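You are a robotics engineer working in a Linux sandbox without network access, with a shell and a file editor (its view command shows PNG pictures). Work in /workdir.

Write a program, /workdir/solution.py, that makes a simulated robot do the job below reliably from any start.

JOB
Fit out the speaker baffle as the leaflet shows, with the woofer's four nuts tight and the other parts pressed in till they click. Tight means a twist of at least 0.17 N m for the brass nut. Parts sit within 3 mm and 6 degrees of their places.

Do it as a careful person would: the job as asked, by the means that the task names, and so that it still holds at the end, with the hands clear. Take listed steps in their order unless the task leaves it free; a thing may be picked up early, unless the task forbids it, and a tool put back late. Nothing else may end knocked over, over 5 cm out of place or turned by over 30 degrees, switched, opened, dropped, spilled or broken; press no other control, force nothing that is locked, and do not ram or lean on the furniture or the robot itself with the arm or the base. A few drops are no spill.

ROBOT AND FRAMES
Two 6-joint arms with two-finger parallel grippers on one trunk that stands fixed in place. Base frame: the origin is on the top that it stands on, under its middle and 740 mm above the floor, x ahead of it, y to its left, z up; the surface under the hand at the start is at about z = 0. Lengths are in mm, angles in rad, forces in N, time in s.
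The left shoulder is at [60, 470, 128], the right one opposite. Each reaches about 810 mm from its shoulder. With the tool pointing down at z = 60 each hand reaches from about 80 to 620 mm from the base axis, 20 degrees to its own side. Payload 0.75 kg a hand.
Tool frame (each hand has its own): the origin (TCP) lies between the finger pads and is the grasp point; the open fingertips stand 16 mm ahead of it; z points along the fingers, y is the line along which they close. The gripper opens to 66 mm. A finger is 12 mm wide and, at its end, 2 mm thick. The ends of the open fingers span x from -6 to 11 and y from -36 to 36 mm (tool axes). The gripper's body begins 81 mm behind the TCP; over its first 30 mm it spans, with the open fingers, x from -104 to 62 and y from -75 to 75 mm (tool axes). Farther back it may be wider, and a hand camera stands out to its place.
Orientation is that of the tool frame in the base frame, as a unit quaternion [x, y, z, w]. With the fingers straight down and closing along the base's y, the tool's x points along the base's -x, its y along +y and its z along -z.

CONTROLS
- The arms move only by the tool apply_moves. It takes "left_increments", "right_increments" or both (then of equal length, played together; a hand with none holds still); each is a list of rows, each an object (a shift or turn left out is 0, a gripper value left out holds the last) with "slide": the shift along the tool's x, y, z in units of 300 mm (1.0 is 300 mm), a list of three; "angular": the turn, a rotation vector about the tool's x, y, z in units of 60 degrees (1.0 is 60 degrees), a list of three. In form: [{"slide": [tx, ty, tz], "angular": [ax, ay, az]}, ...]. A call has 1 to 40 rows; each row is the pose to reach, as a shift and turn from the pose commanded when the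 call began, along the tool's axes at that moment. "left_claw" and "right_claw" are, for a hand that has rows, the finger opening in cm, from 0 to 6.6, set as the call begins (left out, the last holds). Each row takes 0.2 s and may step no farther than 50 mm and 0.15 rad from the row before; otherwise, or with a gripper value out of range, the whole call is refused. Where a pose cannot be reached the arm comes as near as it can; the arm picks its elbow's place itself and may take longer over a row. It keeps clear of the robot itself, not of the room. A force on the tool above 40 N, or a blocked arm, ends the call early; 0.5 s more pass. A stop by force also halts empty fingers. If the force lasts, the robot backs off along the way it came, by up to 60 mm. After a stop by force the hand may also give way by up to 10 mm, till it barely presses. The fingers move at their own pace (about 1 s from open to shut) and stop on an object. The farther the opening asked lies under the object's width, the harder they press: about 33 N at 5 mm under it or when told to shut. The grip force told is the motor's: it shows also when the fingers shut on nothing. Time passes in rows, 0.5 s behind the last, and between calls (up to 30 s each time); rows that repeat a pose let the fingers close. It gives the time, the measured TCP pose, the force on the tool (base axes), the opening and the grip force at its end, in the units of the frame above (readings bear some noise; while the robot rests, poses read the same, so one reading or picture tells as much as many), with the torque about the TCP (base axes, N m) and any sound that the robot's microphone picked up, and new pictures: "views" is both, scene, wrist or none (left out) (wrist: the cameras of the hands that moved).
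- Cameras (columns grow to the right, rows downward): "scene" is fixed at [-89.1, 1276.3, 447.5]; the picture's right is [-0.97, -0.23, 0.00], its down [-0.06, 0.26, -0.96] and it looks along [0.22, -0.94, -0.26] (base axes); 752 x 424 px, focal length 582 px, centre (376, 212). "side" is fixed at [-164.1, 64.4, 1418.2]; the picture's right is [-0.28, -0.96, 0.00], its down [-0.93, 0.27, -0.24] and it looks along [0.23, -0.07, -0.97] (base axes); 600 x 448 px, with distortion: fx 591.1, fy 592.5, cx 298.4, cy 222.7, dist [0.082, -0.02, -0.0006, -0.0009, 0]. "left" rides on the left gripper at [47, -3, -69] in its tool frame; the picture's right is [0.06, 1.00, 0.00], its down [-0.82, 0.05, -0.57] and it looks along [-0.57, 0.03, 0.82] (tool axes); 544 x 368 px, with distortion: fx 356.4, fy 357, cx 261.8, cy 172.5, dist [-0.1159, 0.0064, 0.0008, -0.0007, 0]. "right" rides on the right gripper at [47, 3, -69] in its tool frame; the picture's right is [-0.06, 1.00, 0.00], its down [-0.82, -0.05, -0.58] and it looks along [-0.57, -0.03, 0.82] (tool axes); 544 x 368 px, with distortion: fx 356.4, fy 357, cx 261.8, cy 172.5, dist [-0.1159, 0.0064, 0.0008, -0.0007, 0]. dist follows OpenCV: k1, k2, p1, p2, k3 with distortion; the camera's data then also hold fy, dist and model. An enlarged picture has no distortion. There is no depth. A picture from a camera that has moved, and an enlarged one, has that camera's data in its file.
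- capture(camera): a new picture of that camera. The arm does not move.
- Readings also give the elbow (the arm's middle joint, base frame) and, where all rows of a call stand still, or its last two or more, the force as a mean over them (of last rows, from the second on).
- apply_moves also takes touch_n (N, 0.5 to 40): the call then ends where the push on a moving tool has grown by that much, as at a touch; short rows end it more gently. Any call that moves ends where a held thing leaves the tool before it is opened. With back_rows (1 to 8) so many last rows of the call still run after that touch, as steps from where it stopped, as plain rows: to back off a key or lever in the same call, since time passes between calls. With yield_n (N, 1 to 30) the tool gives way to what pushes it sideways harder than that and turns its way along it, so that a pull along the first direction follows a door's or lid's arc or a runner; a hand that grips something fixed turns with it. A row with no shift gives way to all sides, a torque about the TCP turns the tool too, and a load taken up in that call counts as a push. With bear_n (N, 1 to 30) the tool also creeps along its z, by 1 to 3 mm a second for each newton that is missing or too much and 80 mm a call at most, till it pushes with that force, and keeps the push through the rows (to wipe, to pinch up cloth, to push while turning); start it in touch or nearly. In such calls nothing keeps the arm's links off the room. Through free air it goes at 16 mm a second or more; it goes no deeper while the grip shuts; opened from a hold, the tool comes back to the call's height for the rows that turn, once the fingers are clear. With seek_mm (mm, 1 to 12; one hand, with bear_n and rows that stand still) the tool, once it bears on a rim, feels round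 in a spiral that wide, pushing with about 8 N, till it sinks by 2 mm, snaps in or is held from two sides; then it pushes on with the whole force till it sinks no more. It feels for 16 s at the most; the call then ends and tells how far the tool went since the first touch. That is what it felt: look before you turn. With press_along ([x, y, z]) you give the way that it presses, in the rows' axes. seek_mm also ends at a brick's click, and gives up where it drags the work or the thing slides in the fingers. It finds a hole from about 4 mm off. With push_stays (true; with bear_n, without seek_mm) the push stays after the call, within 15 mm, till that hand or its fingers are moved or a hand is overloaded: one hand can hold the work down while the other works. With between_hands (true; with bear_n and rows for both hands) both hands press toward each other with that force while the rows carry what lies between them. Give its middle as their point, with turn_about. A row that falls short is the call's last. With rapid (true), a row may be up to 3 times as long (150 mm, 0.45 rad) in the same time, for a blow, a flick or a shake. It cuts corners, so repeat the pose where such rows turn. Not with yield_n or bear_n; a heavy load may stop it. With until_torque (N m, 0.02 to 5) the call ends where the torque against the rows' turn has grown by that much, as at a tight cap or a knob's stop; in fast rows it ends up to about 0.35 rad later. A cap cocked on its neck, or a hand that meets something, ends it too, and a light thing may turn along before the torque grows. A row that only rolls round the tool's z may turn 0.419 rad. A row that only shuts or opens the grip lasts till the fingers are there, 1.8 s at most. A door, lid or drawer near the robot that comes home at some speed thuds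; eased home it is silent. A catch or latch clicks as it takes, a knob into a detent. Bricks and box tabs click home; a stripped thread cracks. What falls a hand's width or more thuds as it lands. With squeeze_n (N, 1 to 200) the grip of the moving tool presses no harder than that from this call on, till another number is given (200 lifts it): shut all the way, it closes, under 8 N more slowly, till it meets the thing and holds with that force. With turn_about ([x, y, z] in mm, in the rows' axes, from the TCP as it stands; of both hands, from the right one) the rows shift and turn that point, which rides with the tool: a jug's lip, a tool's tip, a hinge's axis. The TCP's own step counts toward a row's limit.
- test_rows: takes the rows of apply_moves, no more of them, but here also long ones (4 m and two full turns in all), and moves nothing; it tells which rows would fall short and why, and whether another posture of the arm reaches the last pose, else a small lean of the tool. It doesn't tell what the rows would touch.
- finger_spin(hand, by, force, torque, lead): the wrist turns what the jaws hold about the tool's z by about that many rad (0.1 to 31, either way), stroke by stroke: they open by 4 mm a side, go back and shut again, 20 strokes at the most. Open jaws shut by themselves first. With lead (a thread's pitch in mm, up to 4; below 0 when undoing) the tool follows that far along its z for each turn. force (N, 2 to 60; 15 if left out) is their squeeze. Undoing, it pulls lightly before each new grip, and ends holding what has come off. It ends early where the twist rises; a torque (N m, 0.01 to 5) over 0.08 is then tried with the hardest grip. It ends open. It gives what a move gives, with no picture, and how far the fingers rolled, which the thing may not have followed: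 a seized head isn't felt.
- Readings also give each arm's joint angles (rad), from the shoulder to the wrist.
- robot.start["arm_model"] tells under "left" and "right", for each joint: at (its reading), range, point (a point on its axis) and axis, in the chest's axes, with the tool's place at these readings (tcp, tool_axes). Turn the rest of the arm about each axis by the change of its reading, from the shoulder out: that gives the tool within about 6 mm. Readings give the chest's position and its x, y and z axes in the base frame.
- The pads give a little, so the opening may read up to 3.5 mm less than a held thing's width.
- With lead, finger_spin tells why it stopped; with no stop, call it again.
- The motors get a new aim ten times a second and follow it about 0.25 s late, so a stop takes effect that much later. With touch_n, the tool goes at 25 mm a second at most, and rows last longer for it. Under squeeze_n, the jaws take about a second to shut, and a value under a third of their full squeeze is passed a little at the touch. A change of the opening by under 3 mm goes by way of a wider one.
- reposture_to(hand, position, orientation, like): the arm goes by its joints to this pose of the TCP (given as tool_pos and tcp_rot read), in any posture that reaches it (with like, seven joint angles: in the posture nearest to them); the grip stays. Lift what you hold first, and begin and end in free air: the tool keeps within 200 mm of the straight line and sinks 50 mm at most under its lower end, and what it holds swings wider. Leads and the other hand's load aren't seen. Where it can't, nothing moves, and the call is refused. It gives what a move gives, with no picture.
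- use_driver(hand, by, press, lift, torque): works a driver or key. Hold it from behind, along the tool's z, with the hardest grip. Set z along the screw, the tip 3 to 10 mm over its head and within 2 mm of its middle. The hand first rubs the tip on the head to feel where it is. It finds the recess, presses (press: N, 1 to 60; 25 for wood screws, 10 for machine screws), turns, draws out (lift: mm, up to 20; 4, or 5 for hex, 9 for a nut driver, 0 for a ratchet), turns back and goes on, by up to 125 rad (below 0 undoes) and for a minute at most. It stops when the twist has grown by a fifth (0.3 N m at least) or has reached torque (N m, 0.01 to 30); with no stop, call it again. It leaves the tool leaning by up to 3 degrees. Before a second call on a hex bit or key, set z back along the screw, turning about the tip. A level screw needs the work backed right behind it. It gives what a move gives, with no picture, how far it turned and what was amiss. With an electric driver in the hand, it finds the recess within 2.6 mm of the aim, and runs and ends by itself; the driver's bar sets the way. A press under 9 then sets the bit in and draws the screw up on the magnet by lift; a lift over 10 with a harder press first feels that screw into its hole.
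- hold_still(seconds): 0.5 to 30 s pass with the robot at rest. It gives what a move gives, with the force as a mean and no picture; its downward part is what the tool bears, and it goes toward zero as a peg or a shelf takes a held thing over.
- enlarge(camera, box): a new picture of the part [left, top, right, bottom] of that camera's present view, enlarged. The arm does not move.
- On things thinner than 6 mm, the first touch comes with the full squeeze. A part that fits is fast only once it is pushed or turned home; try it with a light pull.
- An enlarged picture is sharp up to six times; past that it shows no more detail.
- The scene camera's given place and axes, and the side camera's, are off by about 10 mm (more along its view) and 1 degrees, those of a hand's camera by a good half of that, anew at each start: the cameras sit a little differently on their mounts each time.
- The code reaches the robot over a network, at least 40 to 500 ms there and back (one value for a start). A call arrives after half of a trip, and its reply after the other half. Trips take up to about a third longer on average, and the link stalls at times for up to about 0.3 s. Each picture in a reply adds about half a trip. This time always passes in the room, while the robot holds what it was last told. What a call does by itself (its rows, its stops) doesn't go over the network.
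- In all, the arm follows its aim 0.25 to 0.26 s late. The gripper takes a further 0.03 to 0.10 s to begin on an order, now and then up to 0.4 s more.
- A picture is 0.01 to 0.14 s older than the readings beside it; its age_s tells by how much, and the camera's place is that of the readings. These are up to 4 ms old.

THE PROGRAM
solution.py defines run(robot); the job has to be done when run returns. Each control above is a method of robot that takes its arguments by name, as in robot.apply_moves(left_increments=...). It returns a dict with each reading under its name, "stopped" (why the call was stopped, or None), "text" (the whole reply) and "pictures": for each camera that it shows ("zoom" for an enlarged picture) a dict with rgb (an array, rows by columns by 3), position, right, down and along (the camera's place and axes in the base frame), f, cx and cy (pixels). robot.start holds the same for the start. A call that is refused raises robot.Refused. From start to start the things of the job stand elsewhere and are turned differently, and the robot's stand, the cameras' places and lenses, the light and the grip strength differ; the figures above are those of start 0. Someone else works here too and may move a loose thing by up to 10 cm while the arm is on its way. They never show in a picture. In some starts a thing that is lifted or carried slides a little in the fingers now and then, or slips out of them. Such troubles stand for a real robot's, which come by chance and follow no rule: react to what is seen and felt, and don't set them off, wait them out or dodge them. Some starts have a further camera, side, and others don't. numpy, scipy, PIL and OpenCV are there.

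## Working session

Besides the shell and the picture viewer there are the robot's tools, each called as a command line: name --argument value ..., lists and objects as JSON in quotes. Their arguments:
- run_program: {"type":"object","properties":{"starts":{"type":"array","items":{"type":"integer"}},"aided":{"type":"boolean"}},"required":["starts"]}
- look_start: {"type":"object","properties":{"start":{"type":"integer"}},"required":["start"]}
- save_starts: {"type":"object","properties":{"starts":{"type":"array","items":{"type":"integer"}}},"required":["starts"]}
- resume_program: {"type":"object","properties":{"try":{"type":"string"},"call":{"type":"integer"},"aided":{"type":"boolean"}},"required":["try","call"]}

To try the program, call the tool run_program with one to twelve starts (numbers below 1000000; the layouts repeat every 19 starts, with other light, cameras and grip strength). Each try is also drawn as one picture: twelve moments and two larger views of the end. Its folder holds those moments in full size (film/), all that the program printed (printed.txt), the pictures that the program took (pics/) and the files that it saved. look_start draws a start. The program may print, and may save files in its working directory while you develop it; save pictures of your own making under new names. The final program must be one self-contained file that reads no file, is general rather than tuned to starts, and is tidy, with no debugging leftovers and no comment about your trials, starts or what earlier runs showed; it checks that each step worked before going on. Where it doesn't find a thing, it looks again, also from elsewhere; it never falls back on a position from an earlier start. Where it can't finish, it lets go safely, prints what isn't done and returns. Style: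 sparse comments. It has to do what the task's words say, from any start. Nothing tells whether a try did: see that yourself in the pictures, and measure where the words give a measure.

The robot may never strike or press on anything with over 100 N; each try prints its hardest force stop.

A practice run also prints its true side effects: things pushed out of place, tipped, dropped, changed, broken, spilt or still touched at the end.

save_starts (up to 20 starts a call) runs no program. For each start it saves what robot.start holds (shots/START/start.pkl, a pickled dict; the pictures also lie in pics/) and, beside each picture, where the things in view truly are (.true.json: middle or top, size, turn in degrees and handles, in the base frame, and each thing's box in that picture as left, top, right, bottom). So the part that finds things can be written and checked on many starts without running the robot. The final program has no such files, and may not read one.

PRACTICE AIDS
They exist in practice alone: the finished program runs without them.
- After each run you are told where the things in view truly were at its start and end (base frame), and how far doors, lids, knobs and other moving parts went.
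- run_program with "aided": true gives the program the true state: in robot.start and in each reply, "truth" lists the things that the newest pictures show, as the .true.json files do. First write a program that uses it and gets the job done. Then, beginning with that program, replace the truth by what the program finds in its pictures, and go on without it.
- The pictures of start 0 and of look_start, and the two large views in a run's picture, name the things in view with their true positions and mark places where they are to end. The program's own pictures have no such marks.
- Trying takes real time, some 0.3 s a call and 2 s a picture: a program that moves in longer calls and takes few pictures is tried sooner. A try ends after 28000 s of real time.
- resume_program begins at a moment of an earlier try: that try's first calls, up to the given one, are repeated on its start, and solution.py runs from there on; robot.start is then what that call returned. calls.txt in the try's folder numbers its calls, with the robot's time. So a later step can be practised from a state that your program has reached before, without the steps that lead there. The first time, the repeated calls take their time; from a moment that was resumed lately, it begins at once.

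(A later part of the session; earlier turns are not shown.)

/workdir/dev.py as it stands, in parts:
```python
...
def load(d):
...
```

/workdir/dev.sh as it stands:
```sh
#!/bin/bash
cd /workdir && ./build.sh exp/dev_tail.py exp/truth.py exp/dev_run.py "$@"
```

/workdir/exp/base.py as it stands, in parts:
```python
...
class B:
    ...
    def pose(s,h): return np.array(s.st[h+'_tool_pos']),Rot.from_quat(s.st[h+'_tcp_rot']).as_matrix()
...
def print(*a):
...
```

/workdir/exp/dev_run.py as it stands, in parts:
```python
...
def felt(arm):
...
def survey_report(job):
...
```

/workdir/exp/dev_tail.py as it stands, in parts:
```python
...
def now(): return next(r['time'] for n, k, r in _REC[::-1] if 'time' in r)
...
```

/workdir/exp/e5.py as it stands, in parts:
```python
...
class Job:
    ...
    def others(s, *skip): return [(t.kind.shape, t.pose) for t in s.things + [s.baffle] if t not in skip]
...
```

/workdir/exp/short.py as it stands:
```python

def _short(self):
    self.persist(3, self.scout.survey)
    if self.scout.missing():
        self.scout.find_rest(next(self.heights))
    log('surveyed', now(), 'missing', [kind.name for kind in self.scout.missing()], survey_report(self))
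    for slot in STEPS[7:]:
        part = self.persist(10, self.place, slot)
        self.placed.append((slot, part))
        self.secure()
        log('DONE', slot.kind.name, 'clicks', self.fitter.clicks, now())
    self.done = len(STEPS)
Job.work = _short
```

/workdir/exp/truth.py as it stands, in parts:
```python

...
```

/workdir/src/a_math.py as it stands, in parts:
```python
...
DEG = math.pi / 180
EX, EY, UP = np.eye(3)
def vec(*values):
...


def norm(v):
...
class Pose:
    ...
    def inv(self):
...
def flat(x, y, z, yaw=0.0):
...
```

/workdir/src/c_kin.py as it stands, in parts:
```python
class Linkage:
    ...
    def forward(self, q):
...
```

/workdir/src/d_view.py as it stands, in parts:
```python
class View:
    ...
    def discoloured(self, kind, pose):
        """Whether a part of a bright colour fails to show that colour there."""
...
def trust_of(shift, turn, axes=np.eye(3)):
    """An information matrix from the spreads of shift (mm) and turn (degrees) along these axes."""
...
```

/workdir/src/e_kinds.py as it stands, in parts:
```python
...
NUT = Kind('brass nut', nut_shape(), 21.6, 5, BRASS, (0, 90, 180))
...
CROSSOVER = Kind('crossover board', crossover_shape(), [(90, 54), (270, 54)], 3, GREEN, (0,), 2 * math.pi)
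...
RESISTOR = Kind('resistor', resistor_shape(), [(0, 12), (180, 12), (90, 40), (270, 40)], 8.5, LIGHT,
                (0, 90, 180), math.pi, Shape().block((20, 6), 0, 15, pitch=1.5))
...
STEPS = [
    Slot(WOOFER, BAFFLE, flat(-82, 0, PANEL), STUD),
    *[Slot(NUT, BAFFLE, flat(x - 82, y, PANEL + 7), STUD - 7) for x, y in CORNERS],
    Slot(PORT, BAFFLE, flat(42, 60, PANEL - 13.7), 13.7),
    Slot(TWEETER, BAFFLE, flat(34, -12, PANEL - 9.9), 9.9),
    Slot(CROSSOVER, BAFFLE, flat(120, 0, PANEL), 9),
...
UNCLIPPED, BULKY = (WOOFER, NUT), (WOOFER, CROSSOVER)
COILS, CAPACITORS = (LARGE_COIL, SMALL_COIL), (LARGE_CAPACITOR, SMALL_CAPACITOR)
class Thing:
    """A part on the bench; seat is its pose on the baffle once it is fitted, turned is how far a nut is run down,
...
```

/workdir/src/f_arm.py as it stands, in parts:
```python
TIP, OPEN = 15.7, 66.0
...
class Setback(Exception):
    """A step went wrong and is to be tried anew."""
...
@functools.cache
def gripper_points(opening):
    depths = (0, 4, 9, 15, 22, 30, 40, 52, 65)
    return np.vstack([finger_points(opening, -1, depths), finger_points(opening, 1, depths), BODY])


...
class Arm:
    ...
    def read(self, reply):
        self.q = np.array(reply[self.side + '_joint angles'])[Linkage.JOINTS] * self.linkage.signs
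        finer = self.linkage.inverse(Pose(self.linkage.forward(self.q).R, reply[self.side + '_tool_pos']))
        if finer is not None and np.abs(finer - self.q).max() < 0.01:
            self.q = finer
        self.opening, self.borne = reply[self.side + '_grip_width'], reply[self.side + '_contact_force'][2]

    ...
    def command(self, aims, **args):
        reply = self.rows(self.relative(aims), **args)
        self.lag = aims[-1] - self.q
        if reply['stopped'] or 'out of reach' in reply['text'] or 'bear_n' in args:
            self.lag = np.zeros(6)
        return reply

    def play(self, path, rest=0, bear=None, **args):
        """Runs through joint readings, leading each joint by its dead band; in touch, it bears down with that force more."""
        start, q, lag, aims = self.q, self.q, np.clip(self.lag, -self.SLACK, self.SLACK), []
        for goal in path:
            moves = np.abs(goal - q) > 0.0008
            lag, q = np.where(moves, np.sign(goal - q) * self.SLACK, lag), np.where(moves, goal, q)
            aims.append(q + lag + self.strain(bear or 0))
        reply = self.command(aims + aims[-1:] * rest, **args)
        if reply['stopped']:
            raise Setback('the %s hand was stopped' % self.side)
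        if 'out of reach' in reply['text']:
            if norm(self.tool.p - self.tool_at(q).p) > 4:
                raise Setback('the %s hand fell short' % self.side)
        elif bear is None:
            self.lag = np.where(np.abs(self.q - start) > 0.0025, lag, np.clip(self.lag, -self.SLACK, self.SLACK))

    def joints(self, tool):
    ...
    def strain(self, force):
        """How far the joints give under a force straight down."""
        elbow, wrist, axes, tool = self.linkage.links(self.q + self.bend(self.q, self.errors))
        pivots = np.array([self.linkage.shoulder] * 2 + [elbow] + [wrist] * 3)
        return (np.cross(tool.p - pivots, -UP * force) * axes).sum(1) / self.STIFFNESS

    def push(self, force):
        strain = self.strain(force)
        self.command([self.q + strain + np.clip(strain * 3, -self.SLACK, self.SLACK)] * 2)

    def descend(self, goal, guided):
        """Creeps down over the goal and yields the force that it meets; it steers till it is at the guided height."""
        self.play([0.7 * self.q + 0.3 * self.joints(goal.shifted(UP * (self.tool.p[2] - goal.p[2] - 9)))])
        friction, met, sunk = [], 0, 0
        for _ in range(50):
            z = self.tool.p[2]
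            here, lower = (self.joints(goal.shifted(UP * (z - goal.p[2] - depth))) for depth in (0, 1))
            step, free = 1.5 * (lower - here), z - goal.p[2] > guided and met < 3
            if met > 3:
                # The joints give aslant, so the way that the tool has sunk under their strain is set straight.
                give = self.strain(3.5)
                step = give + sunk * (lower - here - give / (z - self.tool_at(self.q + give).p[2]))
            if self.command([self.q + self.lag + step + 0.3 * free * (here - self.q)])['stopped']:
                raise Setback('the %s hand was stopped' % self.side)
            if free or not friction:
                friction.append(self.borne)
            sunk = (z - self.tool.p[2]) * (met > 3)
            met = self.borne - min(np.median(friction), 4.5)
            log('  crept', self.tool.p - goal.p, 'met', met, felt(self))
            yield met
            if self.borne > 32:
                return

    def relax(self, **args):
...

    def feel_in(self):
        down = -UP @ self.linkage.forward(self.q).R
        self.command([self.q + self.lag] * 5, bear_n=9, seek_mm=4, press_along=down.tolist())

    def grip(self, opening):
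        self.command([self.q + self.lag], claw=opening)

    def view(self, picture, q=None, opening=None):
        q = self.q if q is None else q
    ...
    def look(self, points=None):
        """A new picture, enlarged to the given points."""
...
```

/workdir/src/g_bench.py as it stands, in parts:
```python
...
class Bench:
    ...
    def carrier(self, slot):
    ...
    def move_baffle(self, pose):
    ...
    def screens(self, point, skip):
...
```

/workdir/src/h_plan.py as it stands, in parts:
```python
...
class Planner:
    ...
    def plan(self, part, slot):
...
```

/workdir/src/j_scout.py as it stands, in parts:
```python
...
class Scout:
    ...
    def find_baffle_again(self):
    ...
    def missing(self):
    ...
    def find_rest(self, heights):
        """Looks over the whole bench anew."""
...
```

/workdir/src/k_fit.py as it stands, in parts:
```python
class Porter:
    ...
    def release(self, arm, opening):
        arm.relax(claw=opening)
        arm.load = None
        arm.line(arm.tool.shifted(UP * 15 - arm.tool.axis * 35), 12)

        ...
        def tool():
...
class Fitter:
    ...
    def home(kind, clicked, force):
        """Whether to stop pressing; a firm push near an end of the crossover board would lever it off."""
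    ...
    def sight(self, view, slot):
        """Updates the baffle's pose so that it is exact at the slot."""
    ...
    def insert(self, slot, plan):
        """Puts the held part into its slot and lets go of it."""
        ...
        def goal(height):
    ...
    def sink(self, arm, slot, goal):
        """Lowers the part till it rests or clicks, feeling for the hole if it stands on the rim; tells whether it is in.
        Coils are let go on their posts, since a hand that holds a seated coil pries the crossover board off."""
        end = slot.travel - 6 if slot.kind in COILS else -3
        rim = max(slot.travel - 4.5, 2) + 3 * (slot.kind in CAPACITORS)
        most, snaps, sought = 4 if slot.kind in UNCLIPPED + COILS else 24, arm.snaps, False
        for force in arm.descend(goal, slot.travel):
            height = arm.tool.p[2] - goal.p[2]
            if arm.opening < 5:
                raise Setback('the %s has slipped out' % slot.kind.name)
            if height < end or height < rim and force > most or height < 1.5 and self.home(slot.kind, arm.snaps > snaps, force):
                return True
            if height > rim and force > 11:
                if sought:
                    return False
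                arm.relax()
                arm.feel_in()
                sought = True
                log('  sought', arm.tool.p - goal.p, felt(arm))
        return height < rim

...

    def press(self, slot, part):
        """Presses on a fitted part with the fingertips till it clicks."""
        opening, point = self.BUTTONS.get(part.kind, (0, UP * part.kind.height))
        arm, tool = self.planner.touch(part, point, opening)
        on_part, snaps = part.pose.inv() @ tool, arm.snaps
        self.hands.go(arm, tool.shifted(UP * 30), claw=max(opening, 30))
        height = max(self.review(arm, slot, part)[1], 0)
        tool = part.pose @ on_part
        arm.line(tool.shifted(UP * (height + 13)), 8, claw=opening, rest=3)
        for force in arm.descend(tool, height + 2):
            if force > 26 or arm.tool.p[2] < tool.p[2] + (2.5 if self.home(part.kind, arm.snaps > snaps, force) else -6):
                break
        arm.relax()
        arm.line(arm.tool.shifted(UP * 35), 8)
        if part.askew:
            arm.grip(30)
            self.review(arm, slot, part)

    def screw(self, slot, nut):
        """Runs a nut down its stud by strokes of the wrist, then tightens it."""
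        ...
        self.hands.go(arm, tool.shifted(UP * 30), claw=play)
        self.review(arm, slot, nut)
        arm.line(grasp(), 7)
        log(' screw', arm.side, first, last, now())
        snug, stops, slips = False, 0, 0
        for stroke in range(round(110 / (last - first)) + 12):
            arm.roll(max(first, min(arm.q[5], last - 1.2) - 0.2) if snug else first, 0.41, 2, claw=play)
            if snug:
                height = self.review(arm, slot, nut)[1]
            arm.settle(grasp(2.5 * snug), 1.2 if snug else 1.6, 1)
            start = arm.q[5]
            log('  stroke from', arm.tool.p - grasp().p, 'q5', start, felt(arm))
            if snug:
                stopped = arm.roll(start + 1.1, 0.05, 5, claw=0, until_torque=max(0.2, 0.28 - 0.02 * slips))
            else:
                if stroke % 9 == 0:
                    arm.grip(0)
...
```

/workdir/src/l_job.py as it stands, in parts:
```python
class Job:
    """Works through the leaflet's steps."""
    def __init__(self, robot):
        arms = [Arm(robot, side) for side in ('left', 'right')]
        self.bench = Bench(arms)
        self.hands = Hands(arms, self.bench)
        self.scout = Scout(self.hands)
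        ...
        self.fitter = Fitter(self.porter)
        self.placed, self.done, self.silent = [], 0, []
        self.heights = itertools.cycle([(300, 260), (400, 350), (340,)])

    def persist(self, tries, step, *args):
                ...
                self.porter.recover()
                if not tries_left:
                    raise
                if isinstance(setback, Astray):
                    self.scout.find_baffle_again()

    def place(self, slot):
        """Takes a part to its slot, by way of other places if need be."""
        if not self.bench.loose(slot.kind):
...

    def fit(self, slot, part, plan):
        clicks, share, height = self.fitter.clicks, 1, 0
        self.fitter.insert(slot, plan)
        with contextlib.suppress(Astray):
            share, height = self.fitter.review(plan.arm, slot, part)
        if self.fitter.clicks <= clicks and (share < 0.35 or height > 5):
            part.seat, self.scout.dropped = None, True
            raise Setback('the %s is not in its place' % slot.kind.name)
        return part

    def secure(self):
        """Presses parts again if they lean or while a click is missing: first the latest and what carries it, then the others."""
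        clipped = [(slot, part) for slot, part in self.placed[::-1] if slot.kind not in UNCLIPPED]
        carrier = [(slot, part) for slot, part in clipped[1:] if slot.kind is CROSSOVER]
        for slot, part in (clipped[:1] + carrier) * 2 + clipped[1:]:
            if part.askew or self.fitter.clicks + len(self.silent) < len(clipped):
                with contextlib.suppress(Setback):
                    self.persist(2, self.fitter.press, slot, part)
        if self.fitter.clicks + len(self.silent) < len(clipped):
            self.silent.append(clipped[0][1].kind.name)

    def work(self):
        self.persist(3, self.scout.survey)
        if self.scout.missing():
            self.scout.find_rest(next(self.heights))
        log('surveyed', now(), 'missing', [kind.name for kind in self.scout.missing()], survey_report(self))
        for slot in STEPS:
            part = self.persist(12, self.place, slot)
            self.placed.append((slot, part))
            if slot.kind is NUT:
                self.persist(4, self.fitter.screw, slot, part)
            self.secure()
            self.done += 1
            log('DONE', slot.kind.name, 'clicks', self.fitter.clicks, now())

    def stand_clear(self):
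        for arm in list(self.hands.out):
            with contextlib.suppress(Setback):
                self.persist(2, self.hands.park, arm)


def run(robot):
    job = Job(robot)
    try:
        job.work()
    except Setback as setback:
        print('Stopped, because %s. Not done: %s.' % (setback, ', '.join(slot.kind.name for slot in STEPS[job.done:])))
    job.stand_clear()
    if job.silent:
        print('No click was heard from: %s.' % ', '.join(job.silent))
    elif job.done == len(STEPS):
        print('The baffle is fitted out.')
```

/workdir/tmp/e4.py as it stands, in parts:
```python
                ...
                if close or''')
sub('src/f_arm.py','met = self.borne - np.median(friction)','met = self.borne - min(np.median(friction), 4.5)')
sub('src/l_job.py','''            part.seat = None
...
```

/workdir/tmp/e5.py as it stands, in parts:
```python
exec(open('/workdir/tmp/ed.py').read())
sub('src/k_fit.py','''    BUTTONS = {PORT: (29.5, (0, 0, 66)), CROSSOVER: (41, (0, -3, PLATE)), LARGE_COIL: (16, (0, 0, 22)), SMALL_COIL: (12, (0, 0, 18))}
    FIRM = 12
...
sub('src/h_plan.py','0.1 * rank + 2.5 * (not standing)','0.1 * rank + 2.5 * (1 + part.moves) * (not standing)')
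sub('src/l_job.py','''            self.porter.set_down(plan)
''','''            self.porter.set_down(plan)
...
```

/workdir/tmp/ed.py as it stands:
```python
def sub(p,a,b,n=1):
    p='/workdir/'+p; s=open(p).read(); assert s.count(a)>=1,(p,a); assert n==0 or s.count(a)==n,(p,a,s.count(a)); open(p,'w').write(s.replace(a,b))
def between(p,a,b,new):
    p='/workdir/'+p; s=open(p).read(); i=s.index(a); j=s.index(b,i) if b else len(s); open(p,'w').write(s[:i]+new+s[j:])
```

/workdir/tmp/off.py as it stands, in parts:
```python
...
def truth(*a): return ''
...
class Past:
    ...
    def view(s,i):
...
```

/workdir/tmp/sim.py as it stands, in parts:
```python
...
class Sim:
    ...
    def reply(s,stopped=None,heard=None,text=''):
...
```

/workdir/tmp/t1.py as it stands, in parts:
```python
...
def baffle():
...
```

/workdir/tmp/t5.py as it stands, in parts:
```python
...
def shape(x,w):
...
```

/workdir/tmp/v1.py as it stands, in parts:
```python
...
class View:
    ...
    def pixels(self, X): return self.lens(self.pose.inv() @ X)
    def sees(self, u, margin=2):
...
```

```bash
cd /workdir; cat > tmp/h3.py <<'E'
exec(open('/workdir/tmp/off.py').read())
import collections
def log(*a): pass
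def draw(*a): pass
R=collections.defaultdict(list)
for d in sorted(glob.glob('/workdir/runs/02[67]_start*')):
    P=Past(os.path.basename(d)); b=P.job.bench; F=P.job.fitter
    x=Thing(CROSSOVER,Pose()); x.seat=STEPS[7].place; b.parts.append(x); b.move_baffle(b.baffle.pose)
    for f in sorted(glob.glob(d+'/o_*_review*')):
        i=int(f.split('o_')[1].split('_')[0])-1; arm,view=P.view(i); T={t['name']:t for t in P.L[i][2]['truth']}
        b.parts=[x]; there={}
        for s in STEPS[8:]:
            t=T.get(s.kind.name); p=Thing(s.kind,x.pose@s.place)
            there[s.kind]=bool(t) and norm((p.middle-t['centre'])[:2])<16 and t['tilt']<20
            if there[s.kind]:
                p.seat=x.seat@s.place@flat(0,0,0,0); b.parts.append(p)
        for s in STEPS[5:7]+STEPS[8:]:
            try: F.sight(view,s)
            except Setback: continue
            p=next((p for p in b.parts if p.kind is s.kind),None) or Thing(s.kind,b.carrier(s).pose@s.place)
            if view.sees(view.pixels(p.pose@s.kind.shape.points)).mean()<0.8: continue
            trust = trust_of((0.5, 0.5, 1.5), 6) if p.kind in CAPACITORS else trust_of((0.5, 0.5, 3), 0.5)
            fit=max((view.fit(p.kind.alone,p.pose@flat(0,0,0,a),(12,9,6,4),trust,b.screens(p.middle,[p])) for a in ((0,math.pi) if p.kind is RESISTOR else (0,))),key=merit)
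            R[s.kind.name,there.get(s.kind,False)].append((fit.share,fit.pose.p[2]-p.pose.p[2],view.discoloured(s.kind,fit.pose),fit.count))
for k,v in sorted(R.items()):
    v=np.array(v); print(k,len(v),'share',(np.percentile(v[:,0],[0,5,50,95,100])*100).round(),'dz',np.percentile(v[:,1],[0,5,50,95,100]),'disc',v[:,2].mean().round(2),v[:,3].min())
E
python3 tmp/h3.py; for d in runs/024_start* runs/02[67]_start*; do grep -a -E "^DONE| review" $d/out.txt; done | python3 -c "
import sys,re,collections,numpy as np
D=collections.defaultdict(list); cur=[]
for l in sys.stdin:
    if l.startswith('DONE'):
        D[l[5:].split(' clicks')[0]]+=cur; cur=[]
    else:
        m=re.search(r'\[(.*?)\] (?:tilt \S+ )?(\S+) (\d+)',l); cur.append((float(m[2]),float(m[1].split()[2]),int(m[3])))
for k,v in D.items():
    v=np.array(v); print(k,len(v),np.percentile(v[:,0],[0,2,10,50]).round(2),np.percentile(v[:,1],[0,2,50,98,100]).round(1),v[:,2].min())
"
```

```text
('large capacitor', False) 39 share [17. 17. 27. 43. 82.] dz [-2.5 -2.2 -1.3  0.   0.5] disc 0.0 59.0
('large capacitor', True) 10 share [74. 74. 77. 81. 82.] dz [-0.9 -0.8 -0.5  0.4  0.7] disc 0.0 157.0
('large coil', False) 11 share [11. 24. 39. 40. 40.] dz [-8.  -4.3 -0.2  1.   1.1] disc 0.91 128.0
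('large coil', True) 34 share [68. 74. 80. 86. 88.] dz [-0.1 -0.   0.3  0.7  0.8] disc 0.0 201.0
('port tube', False) 15 share [13. 13. 18. 22. 23.] dz [-2.9 -2.7 -2.   0.6  1. ] disc 0.0 143.0
('resistor', False) 5 share [35. 36. 42. 45. 46.] dz [-6.5 -6.4 -5.4  3.6  5.6] disc 0.0 128.0
('resistor', True) 12 share [72. 75. 81. 83. 84.] dz [-0.6 -0.6 -0.3  0.5  0.6] disc 0.0 137.0
('small capacitor', False) 16 share [13. 14. 29. 56. 56.] dz [-2.  -1.8 -0.   0.9  1.2] disc 0.88 53.0
('small capacitor', True) 12 share [74. 75. 79. 81. 82.] dz [-1.  -1.  -0.7  0.3  0.4] disc 0.0 109.0
('small coil', False) 18 share [12. 13. 40. 90. 94.] dz [-14.5 -14.1  -0.5   0.3   0.3] disc 1.0 69.0
('small coil', True) 35 share [68. 71. 81. 90. 95.] dz [0.3 0.7 1.2 2.  2.2] disc 0.0 86.0
('tweeter', False) 20 share [10. 10. 12. 14. 14.] dz [-9.5  3.2  6.2  7.3  7.3] disc 0.0 180.0
woofer 10 [0.66 0.66 0.67 0.74] [-0.1 -0.1  0.2  0.5  0.5] 241.0
brass nut 223 [0.58 0.61 0.64 0.73] [-5.5 -5.1 -3.9  1.1  1.6] 117.0
port tube 10 [0.72 0.73 0.76 0.78] [-0.2 -0.2  0.   0.2  0.2] 252.0
tweeter 10 [0.65 0.66 0.71 0.76] [-0.7 -0.7 -0.1  0.2  0.2] 240.0
crossover board 21 [0.11 0.36 0.77 0.85] [-8.  -4.9  0.2  0.7  0.7] 128.0
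large coil 48 [0.74 0.76 0.79 0.84] [-0.3 -0.1  0.3  0.8  0.9] 193.0
small coil 38 [0.77 0.78 0.81 0.84] [0.9 1.  1.6 2.2 2.2] 86.0
resistor 33 [0.36 0.4  0.72 0.81] [-6.5 -4.6 -0.1  1.1  1.2] 128.0
small capacitor 25 [0.55 0.55 0.68 0.78] [-6.  -5.5 -0.7  0.4  0.4] 73.0
large capacitor 18 [0.74 0.74 0.74 0.77] [-0.9 -0.8 -0.1  0.8  0.9] 157.0
```

```bash
cd /workdir; cat > tmp/e6.py <<'E'
exec(open('/workdir/tmp/ed.py').read())
A='src/f_arm.py'
sub(A,"self.opening, self.borne = reply[self.side + '_grip_width'], reply[self.side + '_contact_force'][2]","self.opening, self.force = reply[self.side + '_grip_width'], vec(*reply[self.side + '_contact_force'])")
sub(A,'self.borne','self.force[2]',0)
sub(A,'''        if reply['stopped'] or 'out of reach' in reply['text'] or 'bear_n' in args:
            self.lag = np.zeros(6)
''','''        if reply['stopped'] or 'out of reach' in reply['text']:
            self.lag = np.zeros(6)
''')
sub(A,'self.strain(bear or 0)','self.strain(UP * (bear or 0))')
sub(A,'"""How far the joints give under a force straight down."""','"""How far the joints give under a force on the tool."""')
sub(A,'np.cross(tool.p - pivots, -UP * force)','np.cross(tool.p - pivots, -force)')
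sub(A,'strain = self.strain(force)','strain = self.strain(UP * force)')
sub(A,'self.strain(3.5)','self.strain(UP * 3.5)')
between(A,'    def feel_in','    def grip','''    def feel_in(self):
        """Feels for the hole, then takes off the strain that this may leave."""
        down = -UP @ self.linkage.forward(self.q).R
        if not self.command([self.q + self.lag] * 5, bear_n=9, seek_mm=4, press_along=down.tolist())['stopped']:
            self.lag = self.strain(self.force)
            self.relax()

''')
K='src/k_fit.py'
sub(K,'''        arm.relax(claw=opening)
        arm.load = None
''','''        if arm.force[2] > 18:
            arm.relax()
        arm.relax(claw=opening)
        if arm.opening < min(opening, OPEN) - 3:
            arm.grip(opening)
        arm.load = None
''')
between(K,'        most, snaps, sought','    def press(self','''        most = 4 if slot.kind in UNCLIPPED + COILS else 10 if slot.kind is RESISTOR else 22
        snaps, sought = arm.snaps, False
        for force in arm.descend(goal, slot.travel):
            height = arm.tool.p[2] - goal.p[2]
            clicked = arm.snaps > snaps and height < 4
            if arm.opening < 5:
                raise Setback('the %s has slipped out' % slot.kind.name)
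            if height < end or height < rim and force > most or self.home(slot.kind, clicked, force):
                return True
            if height > rim and force > 11 and not clicked:
                if sought:
                    return False
                arm.relax()
                arm.feel_in()
                sought = True
                log('  sought', arm.tool.p - goal.p, felt(arm))
        return height < rim

    def review(self, arm, slot, part, sure=False):
        """Looks whether a fitted part is in its place, and tells how far over that it stands."""
        view = arm.look()
        self.sight(view, slot)
        trust = trust_of((0.5, 0.5, 1.5), 6) if part.kind in CAPACITORS else trust_of((0.5, 0.5, 3), 0.5)
        fit = view.fit(part.kind.alone, part.pose, (12, 9, 6, 4), trust, self.bench.screens(part.middle, [part]))
        height = fit.pose.p[2] - part.pose.p[2]
        part.askew = part.kind in CAPACITORS and fit.pose.tilt > 3.5 * DEG
        log(' review', part.pose.inv() @ fit.pose.p, 'tilt', fit.pose.tilt / DEG, fit.share, fit.count, truth(part), truth(self.bench.baffle))
        draw(view, [(part.kind.alone, fit.pose, ())], 'review' + part.kind.name)
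        if not sure and (fit.share < 0.48 or height > 5 or view.discoloured(part.kind, fit.pose)):
            part.seat, part.turned, self.porter.scout.dropped = None, 0.0, True
            raise Setback('the %s is not in its place' % part.kind.name)
        return height

''')
sub(K,'height = max(self.review(arm, slot, part)[1], 0)','height = max(self.review(arm, slot, part), 0)')
sub(K,'if force > 26 or','if force > 22 or')
sub(K,'''            arm.grip(30)
            self.review(arm, slot, part)''','''            arm.grip(30)
            self.review(arm, slot, part, sure=True)''')
sub(K,'height = self.review(arm, slot, nut)[1]','height = self.review(arm, slot, nut, sure=True)')
J='src/l_job.py'
sub(J,'self.placed, self.done, self.silent = [], 0, []','self.placed, self.done, self.unheard = {}, set(), 0')
sub(J,'''                if not tries_left:
                    raise
                if isinstance(setback, Astray):
                    self.scout.find_baffle_again()
''','''                if isinstance(setback, Astray):
                    self.scout.find_baffle_again()
                if not tries_left:
                    raise
''')
between(J,'    def fit(self','    def stand_clear','''    def fit(self, slot, part, plan):
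        clicks = self.fitter.clicks
        self.fitter.insert(slot, plan)
        with contextlib.suppress(Astray):
            self.fitter.review(plan.arm, slot, part, sure=self.fitter.clicks > clicks)
        return part

    def clipped(self):
        return [slot for slot, part in self.placed.items() if part.seat and slot.kind not in UNCLIPPED]

    def clicks_missing(self):
        return max(len(self.clipped()) - self.fitter.clicks, 0)

    def secure(self):
        """Presses parts again if they lean or while a click is missing: first the latest and what carries it, then the others."""
        slots = self.clipped()[::-1]
        for slot in (slots[:1] + [slot for slot in slots[1:] if slot.kind is CROSSOVER]) * 2 + slots[1:]:
            part = self.placed[slot]
            if part.seat and (part.askew or self.clicks_missing() > self.unheard):
                with contextlib.suppress(Setback):
                    self.persist(1, self.fitter.press, slot, part)
        self.unheard = self.clicks_missing()

    def step(self, slot):
        if slot not in self.placed or not self.placed[slot].seat:
            self.placed.pop(slot, None)
            self.done.discard(slot)
            self.placed[slot] = self.place(slot)
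        if slot.kind is NUT:
            self.fitter.screw(slot, self.placed[slot])
        self.secure()
        self.done.add(slot)
        log('DONE', slot.kind.name, 'clicks', self.fitter.clicks, now())

    def undone(self):
        return [slot for slot in STEPS if slot not in self.done or not self.placed[slot].seat]

    def work(self):
        self.persist(3, self.scout.survey)
        if self.scout.missing():
            self.scout.find_rest(next(self.heights))
        log('surveyed', now(), 'missing', [kind.name for kind in self.scout.missing()], survey_report(self))
        for _ in range(len(STEPS) + 4):
            if self.undone():
                self.persist(12, self.step, self.undone()[0])
            elif self.unheard:
                self.unheard = 0
                self.secure()

''')
between(J,'def run(robot)',None,'''def run(robot):
    job = Job(robot)
    try:
        job.work()
    except Setback as setback:
        print('Stopped, because %s.' % setback)
    job.stand_clear()
    if job.undone():
        print('Not done: %s.' % ', '.join(slot.kind.name for slot in job.undone()))
    elif job.clicks_missing():
        print('All parts are in, but not all were heard to click.')
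    else:
        print('The baffle is fitted out.')
''')
open('/workdir/exp/short.py','w').write('''
Job.undone = lambda self: [slot for slot in STEPS[7:] if slot not in self.done or not self.placed[slot].seat]
''')
E
python3 tmp/e6.py; grep -n "borne" src/*.py exp/dev_*.py exp/truth.py; grep -av crept runs/027_start44/out.txt | grep -a -B1 -A1 "not get down" | cut -c1-200; python3 - <<'E'
import pickle
L=pickle.load(open('/workdir/runs/027_start44/log.pkl','rb'))
print([i for i,(n,k,r) in enumerate(L) if 466<r.get('time',0)<478])
E
```

```text
 before grasp [ 0.5 -0.3  0.2  0.  -0.1 -0. ] 0.79 193 T[448, -70, 26] tilt 0 yaw -167
SETBACK the hand does not get down to the large capacitor 476.30 
 recognise large capacitor moved [-0.4  0.6 -0.4] foot [447.1 -66.2   9. ] tilt 0.35 0.74 196
[335, 337, 338, 339, 340, 341, 342, 343, 344]
```

```bash
cd /workdir; python3 tmp/c2.py 027_start44 335 358 | cut -c1-160; python3 tmp/pics.py 027_start44 336,350 1.2
```

```text
027_start44
335 467.4 r 4 [451.6 -66.   68.2] F [-7.9 -6.7 -2. ] M [15. -9.  0.] dq [0. 0. 0. 0. 0. 0.] w 35.3  
336 capture
337 468.8 r 2 [449.7 -71.1  61. ] F [6.6 7.8 1.3] M [ 2.  5. -1.] dq [-3.  0. 26. -5. -4. 10.] w 35.3  
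338 469.9 r 2 [452.7 -70.   67.6] F [-1.4 -0.5 -3.1] M [ 8. -7. -1.] dq [ -3.   0.   4. -10.   5.   0.] w 35.3  
339 471.9 r 6 [448.6 -68.9  40.6] F [1.9 1.2 1.6] M [-11.   7.   3.] dq [  0.   0.  94.  -3. -89.   8.] w 35.3  
340 473.0 r 2 [453.  -69.8  35.3] F [-2.2 -2.8  1.2] M [-11.  15.  -2.] dq [ -5.  14.  86.  -6. -98.   3.] w 35.3  
341 474.1 r 2 [447.8 -71.1  30.7] F [-5.3 -5.1  0.2] M [11. -9. -3.] dq [ -2.  18.  94.  -3. -86.   0.] w 35.3  
342 475.2 r 2 [453.4 -69.   35. ] F [-1.  -2.2 -2.1] M [-11.   3.   1.] dq [ -5.  18.  79.  -5. -95.   1.] w 35.3  
343 476.3 r 2 [447.4 -71.1  28.1] F [ 7.6  7.4 -0.1] M [-9. 15. -1.] dq [  0.  16. 105.  -5. -98.   7.] w 35.3  
344 477.7 r 1 [447.1 -71.4  27.7] F [ 1.1  2.1 -1.8] M [-5. -2.  1.] dq [   0.   16.  108.   -5. -100.    7.] w 43.4  
345 480.3 r 9 [447.1 -70.7 115.5] F [-5.3 -4.6 -2.8] M [13. -7.  0.] dq [   0.  -14. -129.   -3.  160.    7.] w 43.4  
346 484.0 r 8 [448.2 -83.1  94.5] F [8.7 8.8 1.2] M [-8. 11. -3.] dq [ -16.  -75.   51.   -6.   35. -538.] w 65.6  
347 enlarge
348 488.3 r 4 [449.9 -67.3  77.8] F [-6.2 -7.1 -1. ] M [-10.   3.   2.] dq [  -2.  -26.   16.    2.    0. -564.] w 35.7  
349 capture
350 490.0 r 3 [448.5 -69.   62.8] F [-2.4 -2.6  1.1] M [ 0.  7. -4.] dq [   0.   -7.   32.   -5.  -13. -568.] w 35.7  
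351 491.9 r 6 [449.4 -68.2  37.3] F [0.8 0.3 1.7] M [-14.   6.  -1.] dq [  -2.    7.   93.    2.  -95. -575.] w 35.7  
352 493.0 r 1 [449.3 -68.5  35.5] F [1.9 1.9 7.5] M [-13.  12.   0.] dq [  -2.    7.   96.    2. -100. -575.] w 20.5  
353 494.3 r 3 [448.7 -69.6  46.4] F [-1.8 -0.5 -3.1] M [10. -7.  1.] dq [  -2.    7.   61.    0.  -51. -575.] w 20.5  
354 497.6 r 13 [298.4 -38.7 101.9] F [3.6 5.3 0.9] M [-15.   4.   3.] dq [ 271. -310.  443.  -17. -112.  514.] w 20.5  
355 capture
356 499.3 r 3 [299.7 -38.8  96.6] F [ 3.8  7.1 -0.9] M [-15.   2.  -1.] dq [ 262. -321.  477.   -1. -157.  504.] w 20.5  
357 capture
358 500.8 r 1 [299.5 -40.2  92.3] F [-0.1 -1.8 -1.5] M [10. -9.  1.] dq [ 260. -321.  494.    0. -171.  502.] w 20.5  
```

View /workdir/tmp/v.png

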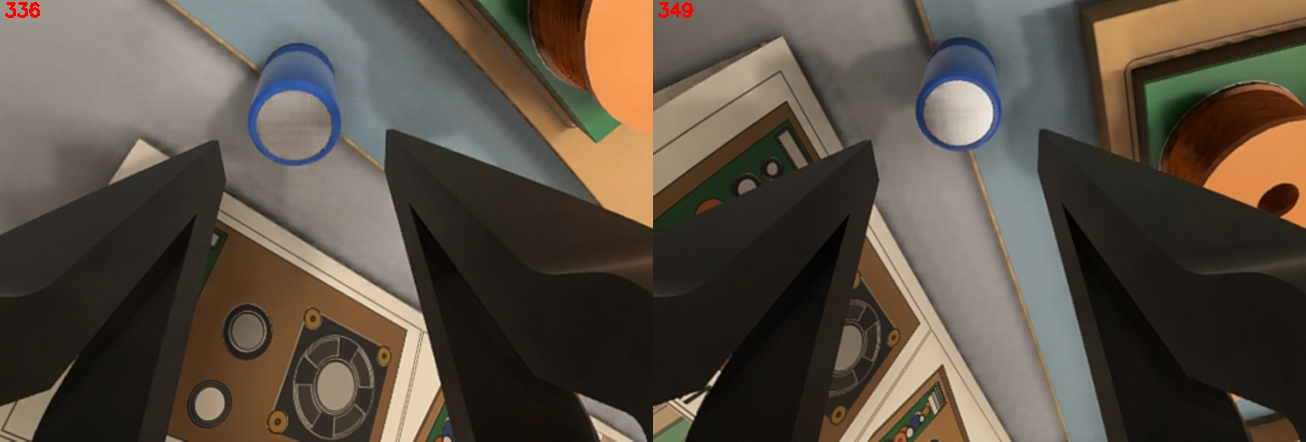

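```bash
cd /workdir; cat > tmp/e7.py <<'E'
exec(open('/workdir/tmp/ed.py').read())
sub('src/f_arm.py','''        elif bear is None:
''','''        elif bear is None:
            log('  crept play', self.side, ((q - start) * 1000).round(), np.sign(before), np.sign(lag), ((q - self.q) * 1000).round(1), len(path), self.load is not None)
''')
sub('src/f_arm.py','''        for goal in path:
            moves''','''        before = lag
        for goal in path:
            moves''')
E
python3 tmp/e7.py; ./dev.sh; cp -r src /tmp/src_bak8; rm -rf runs/026_start*/pics runs/026_start*/film; df -h /workdir | tail -1
```

```text
2076 solution.py
/dev/vda        252G  3.2G   78G   4% /
```

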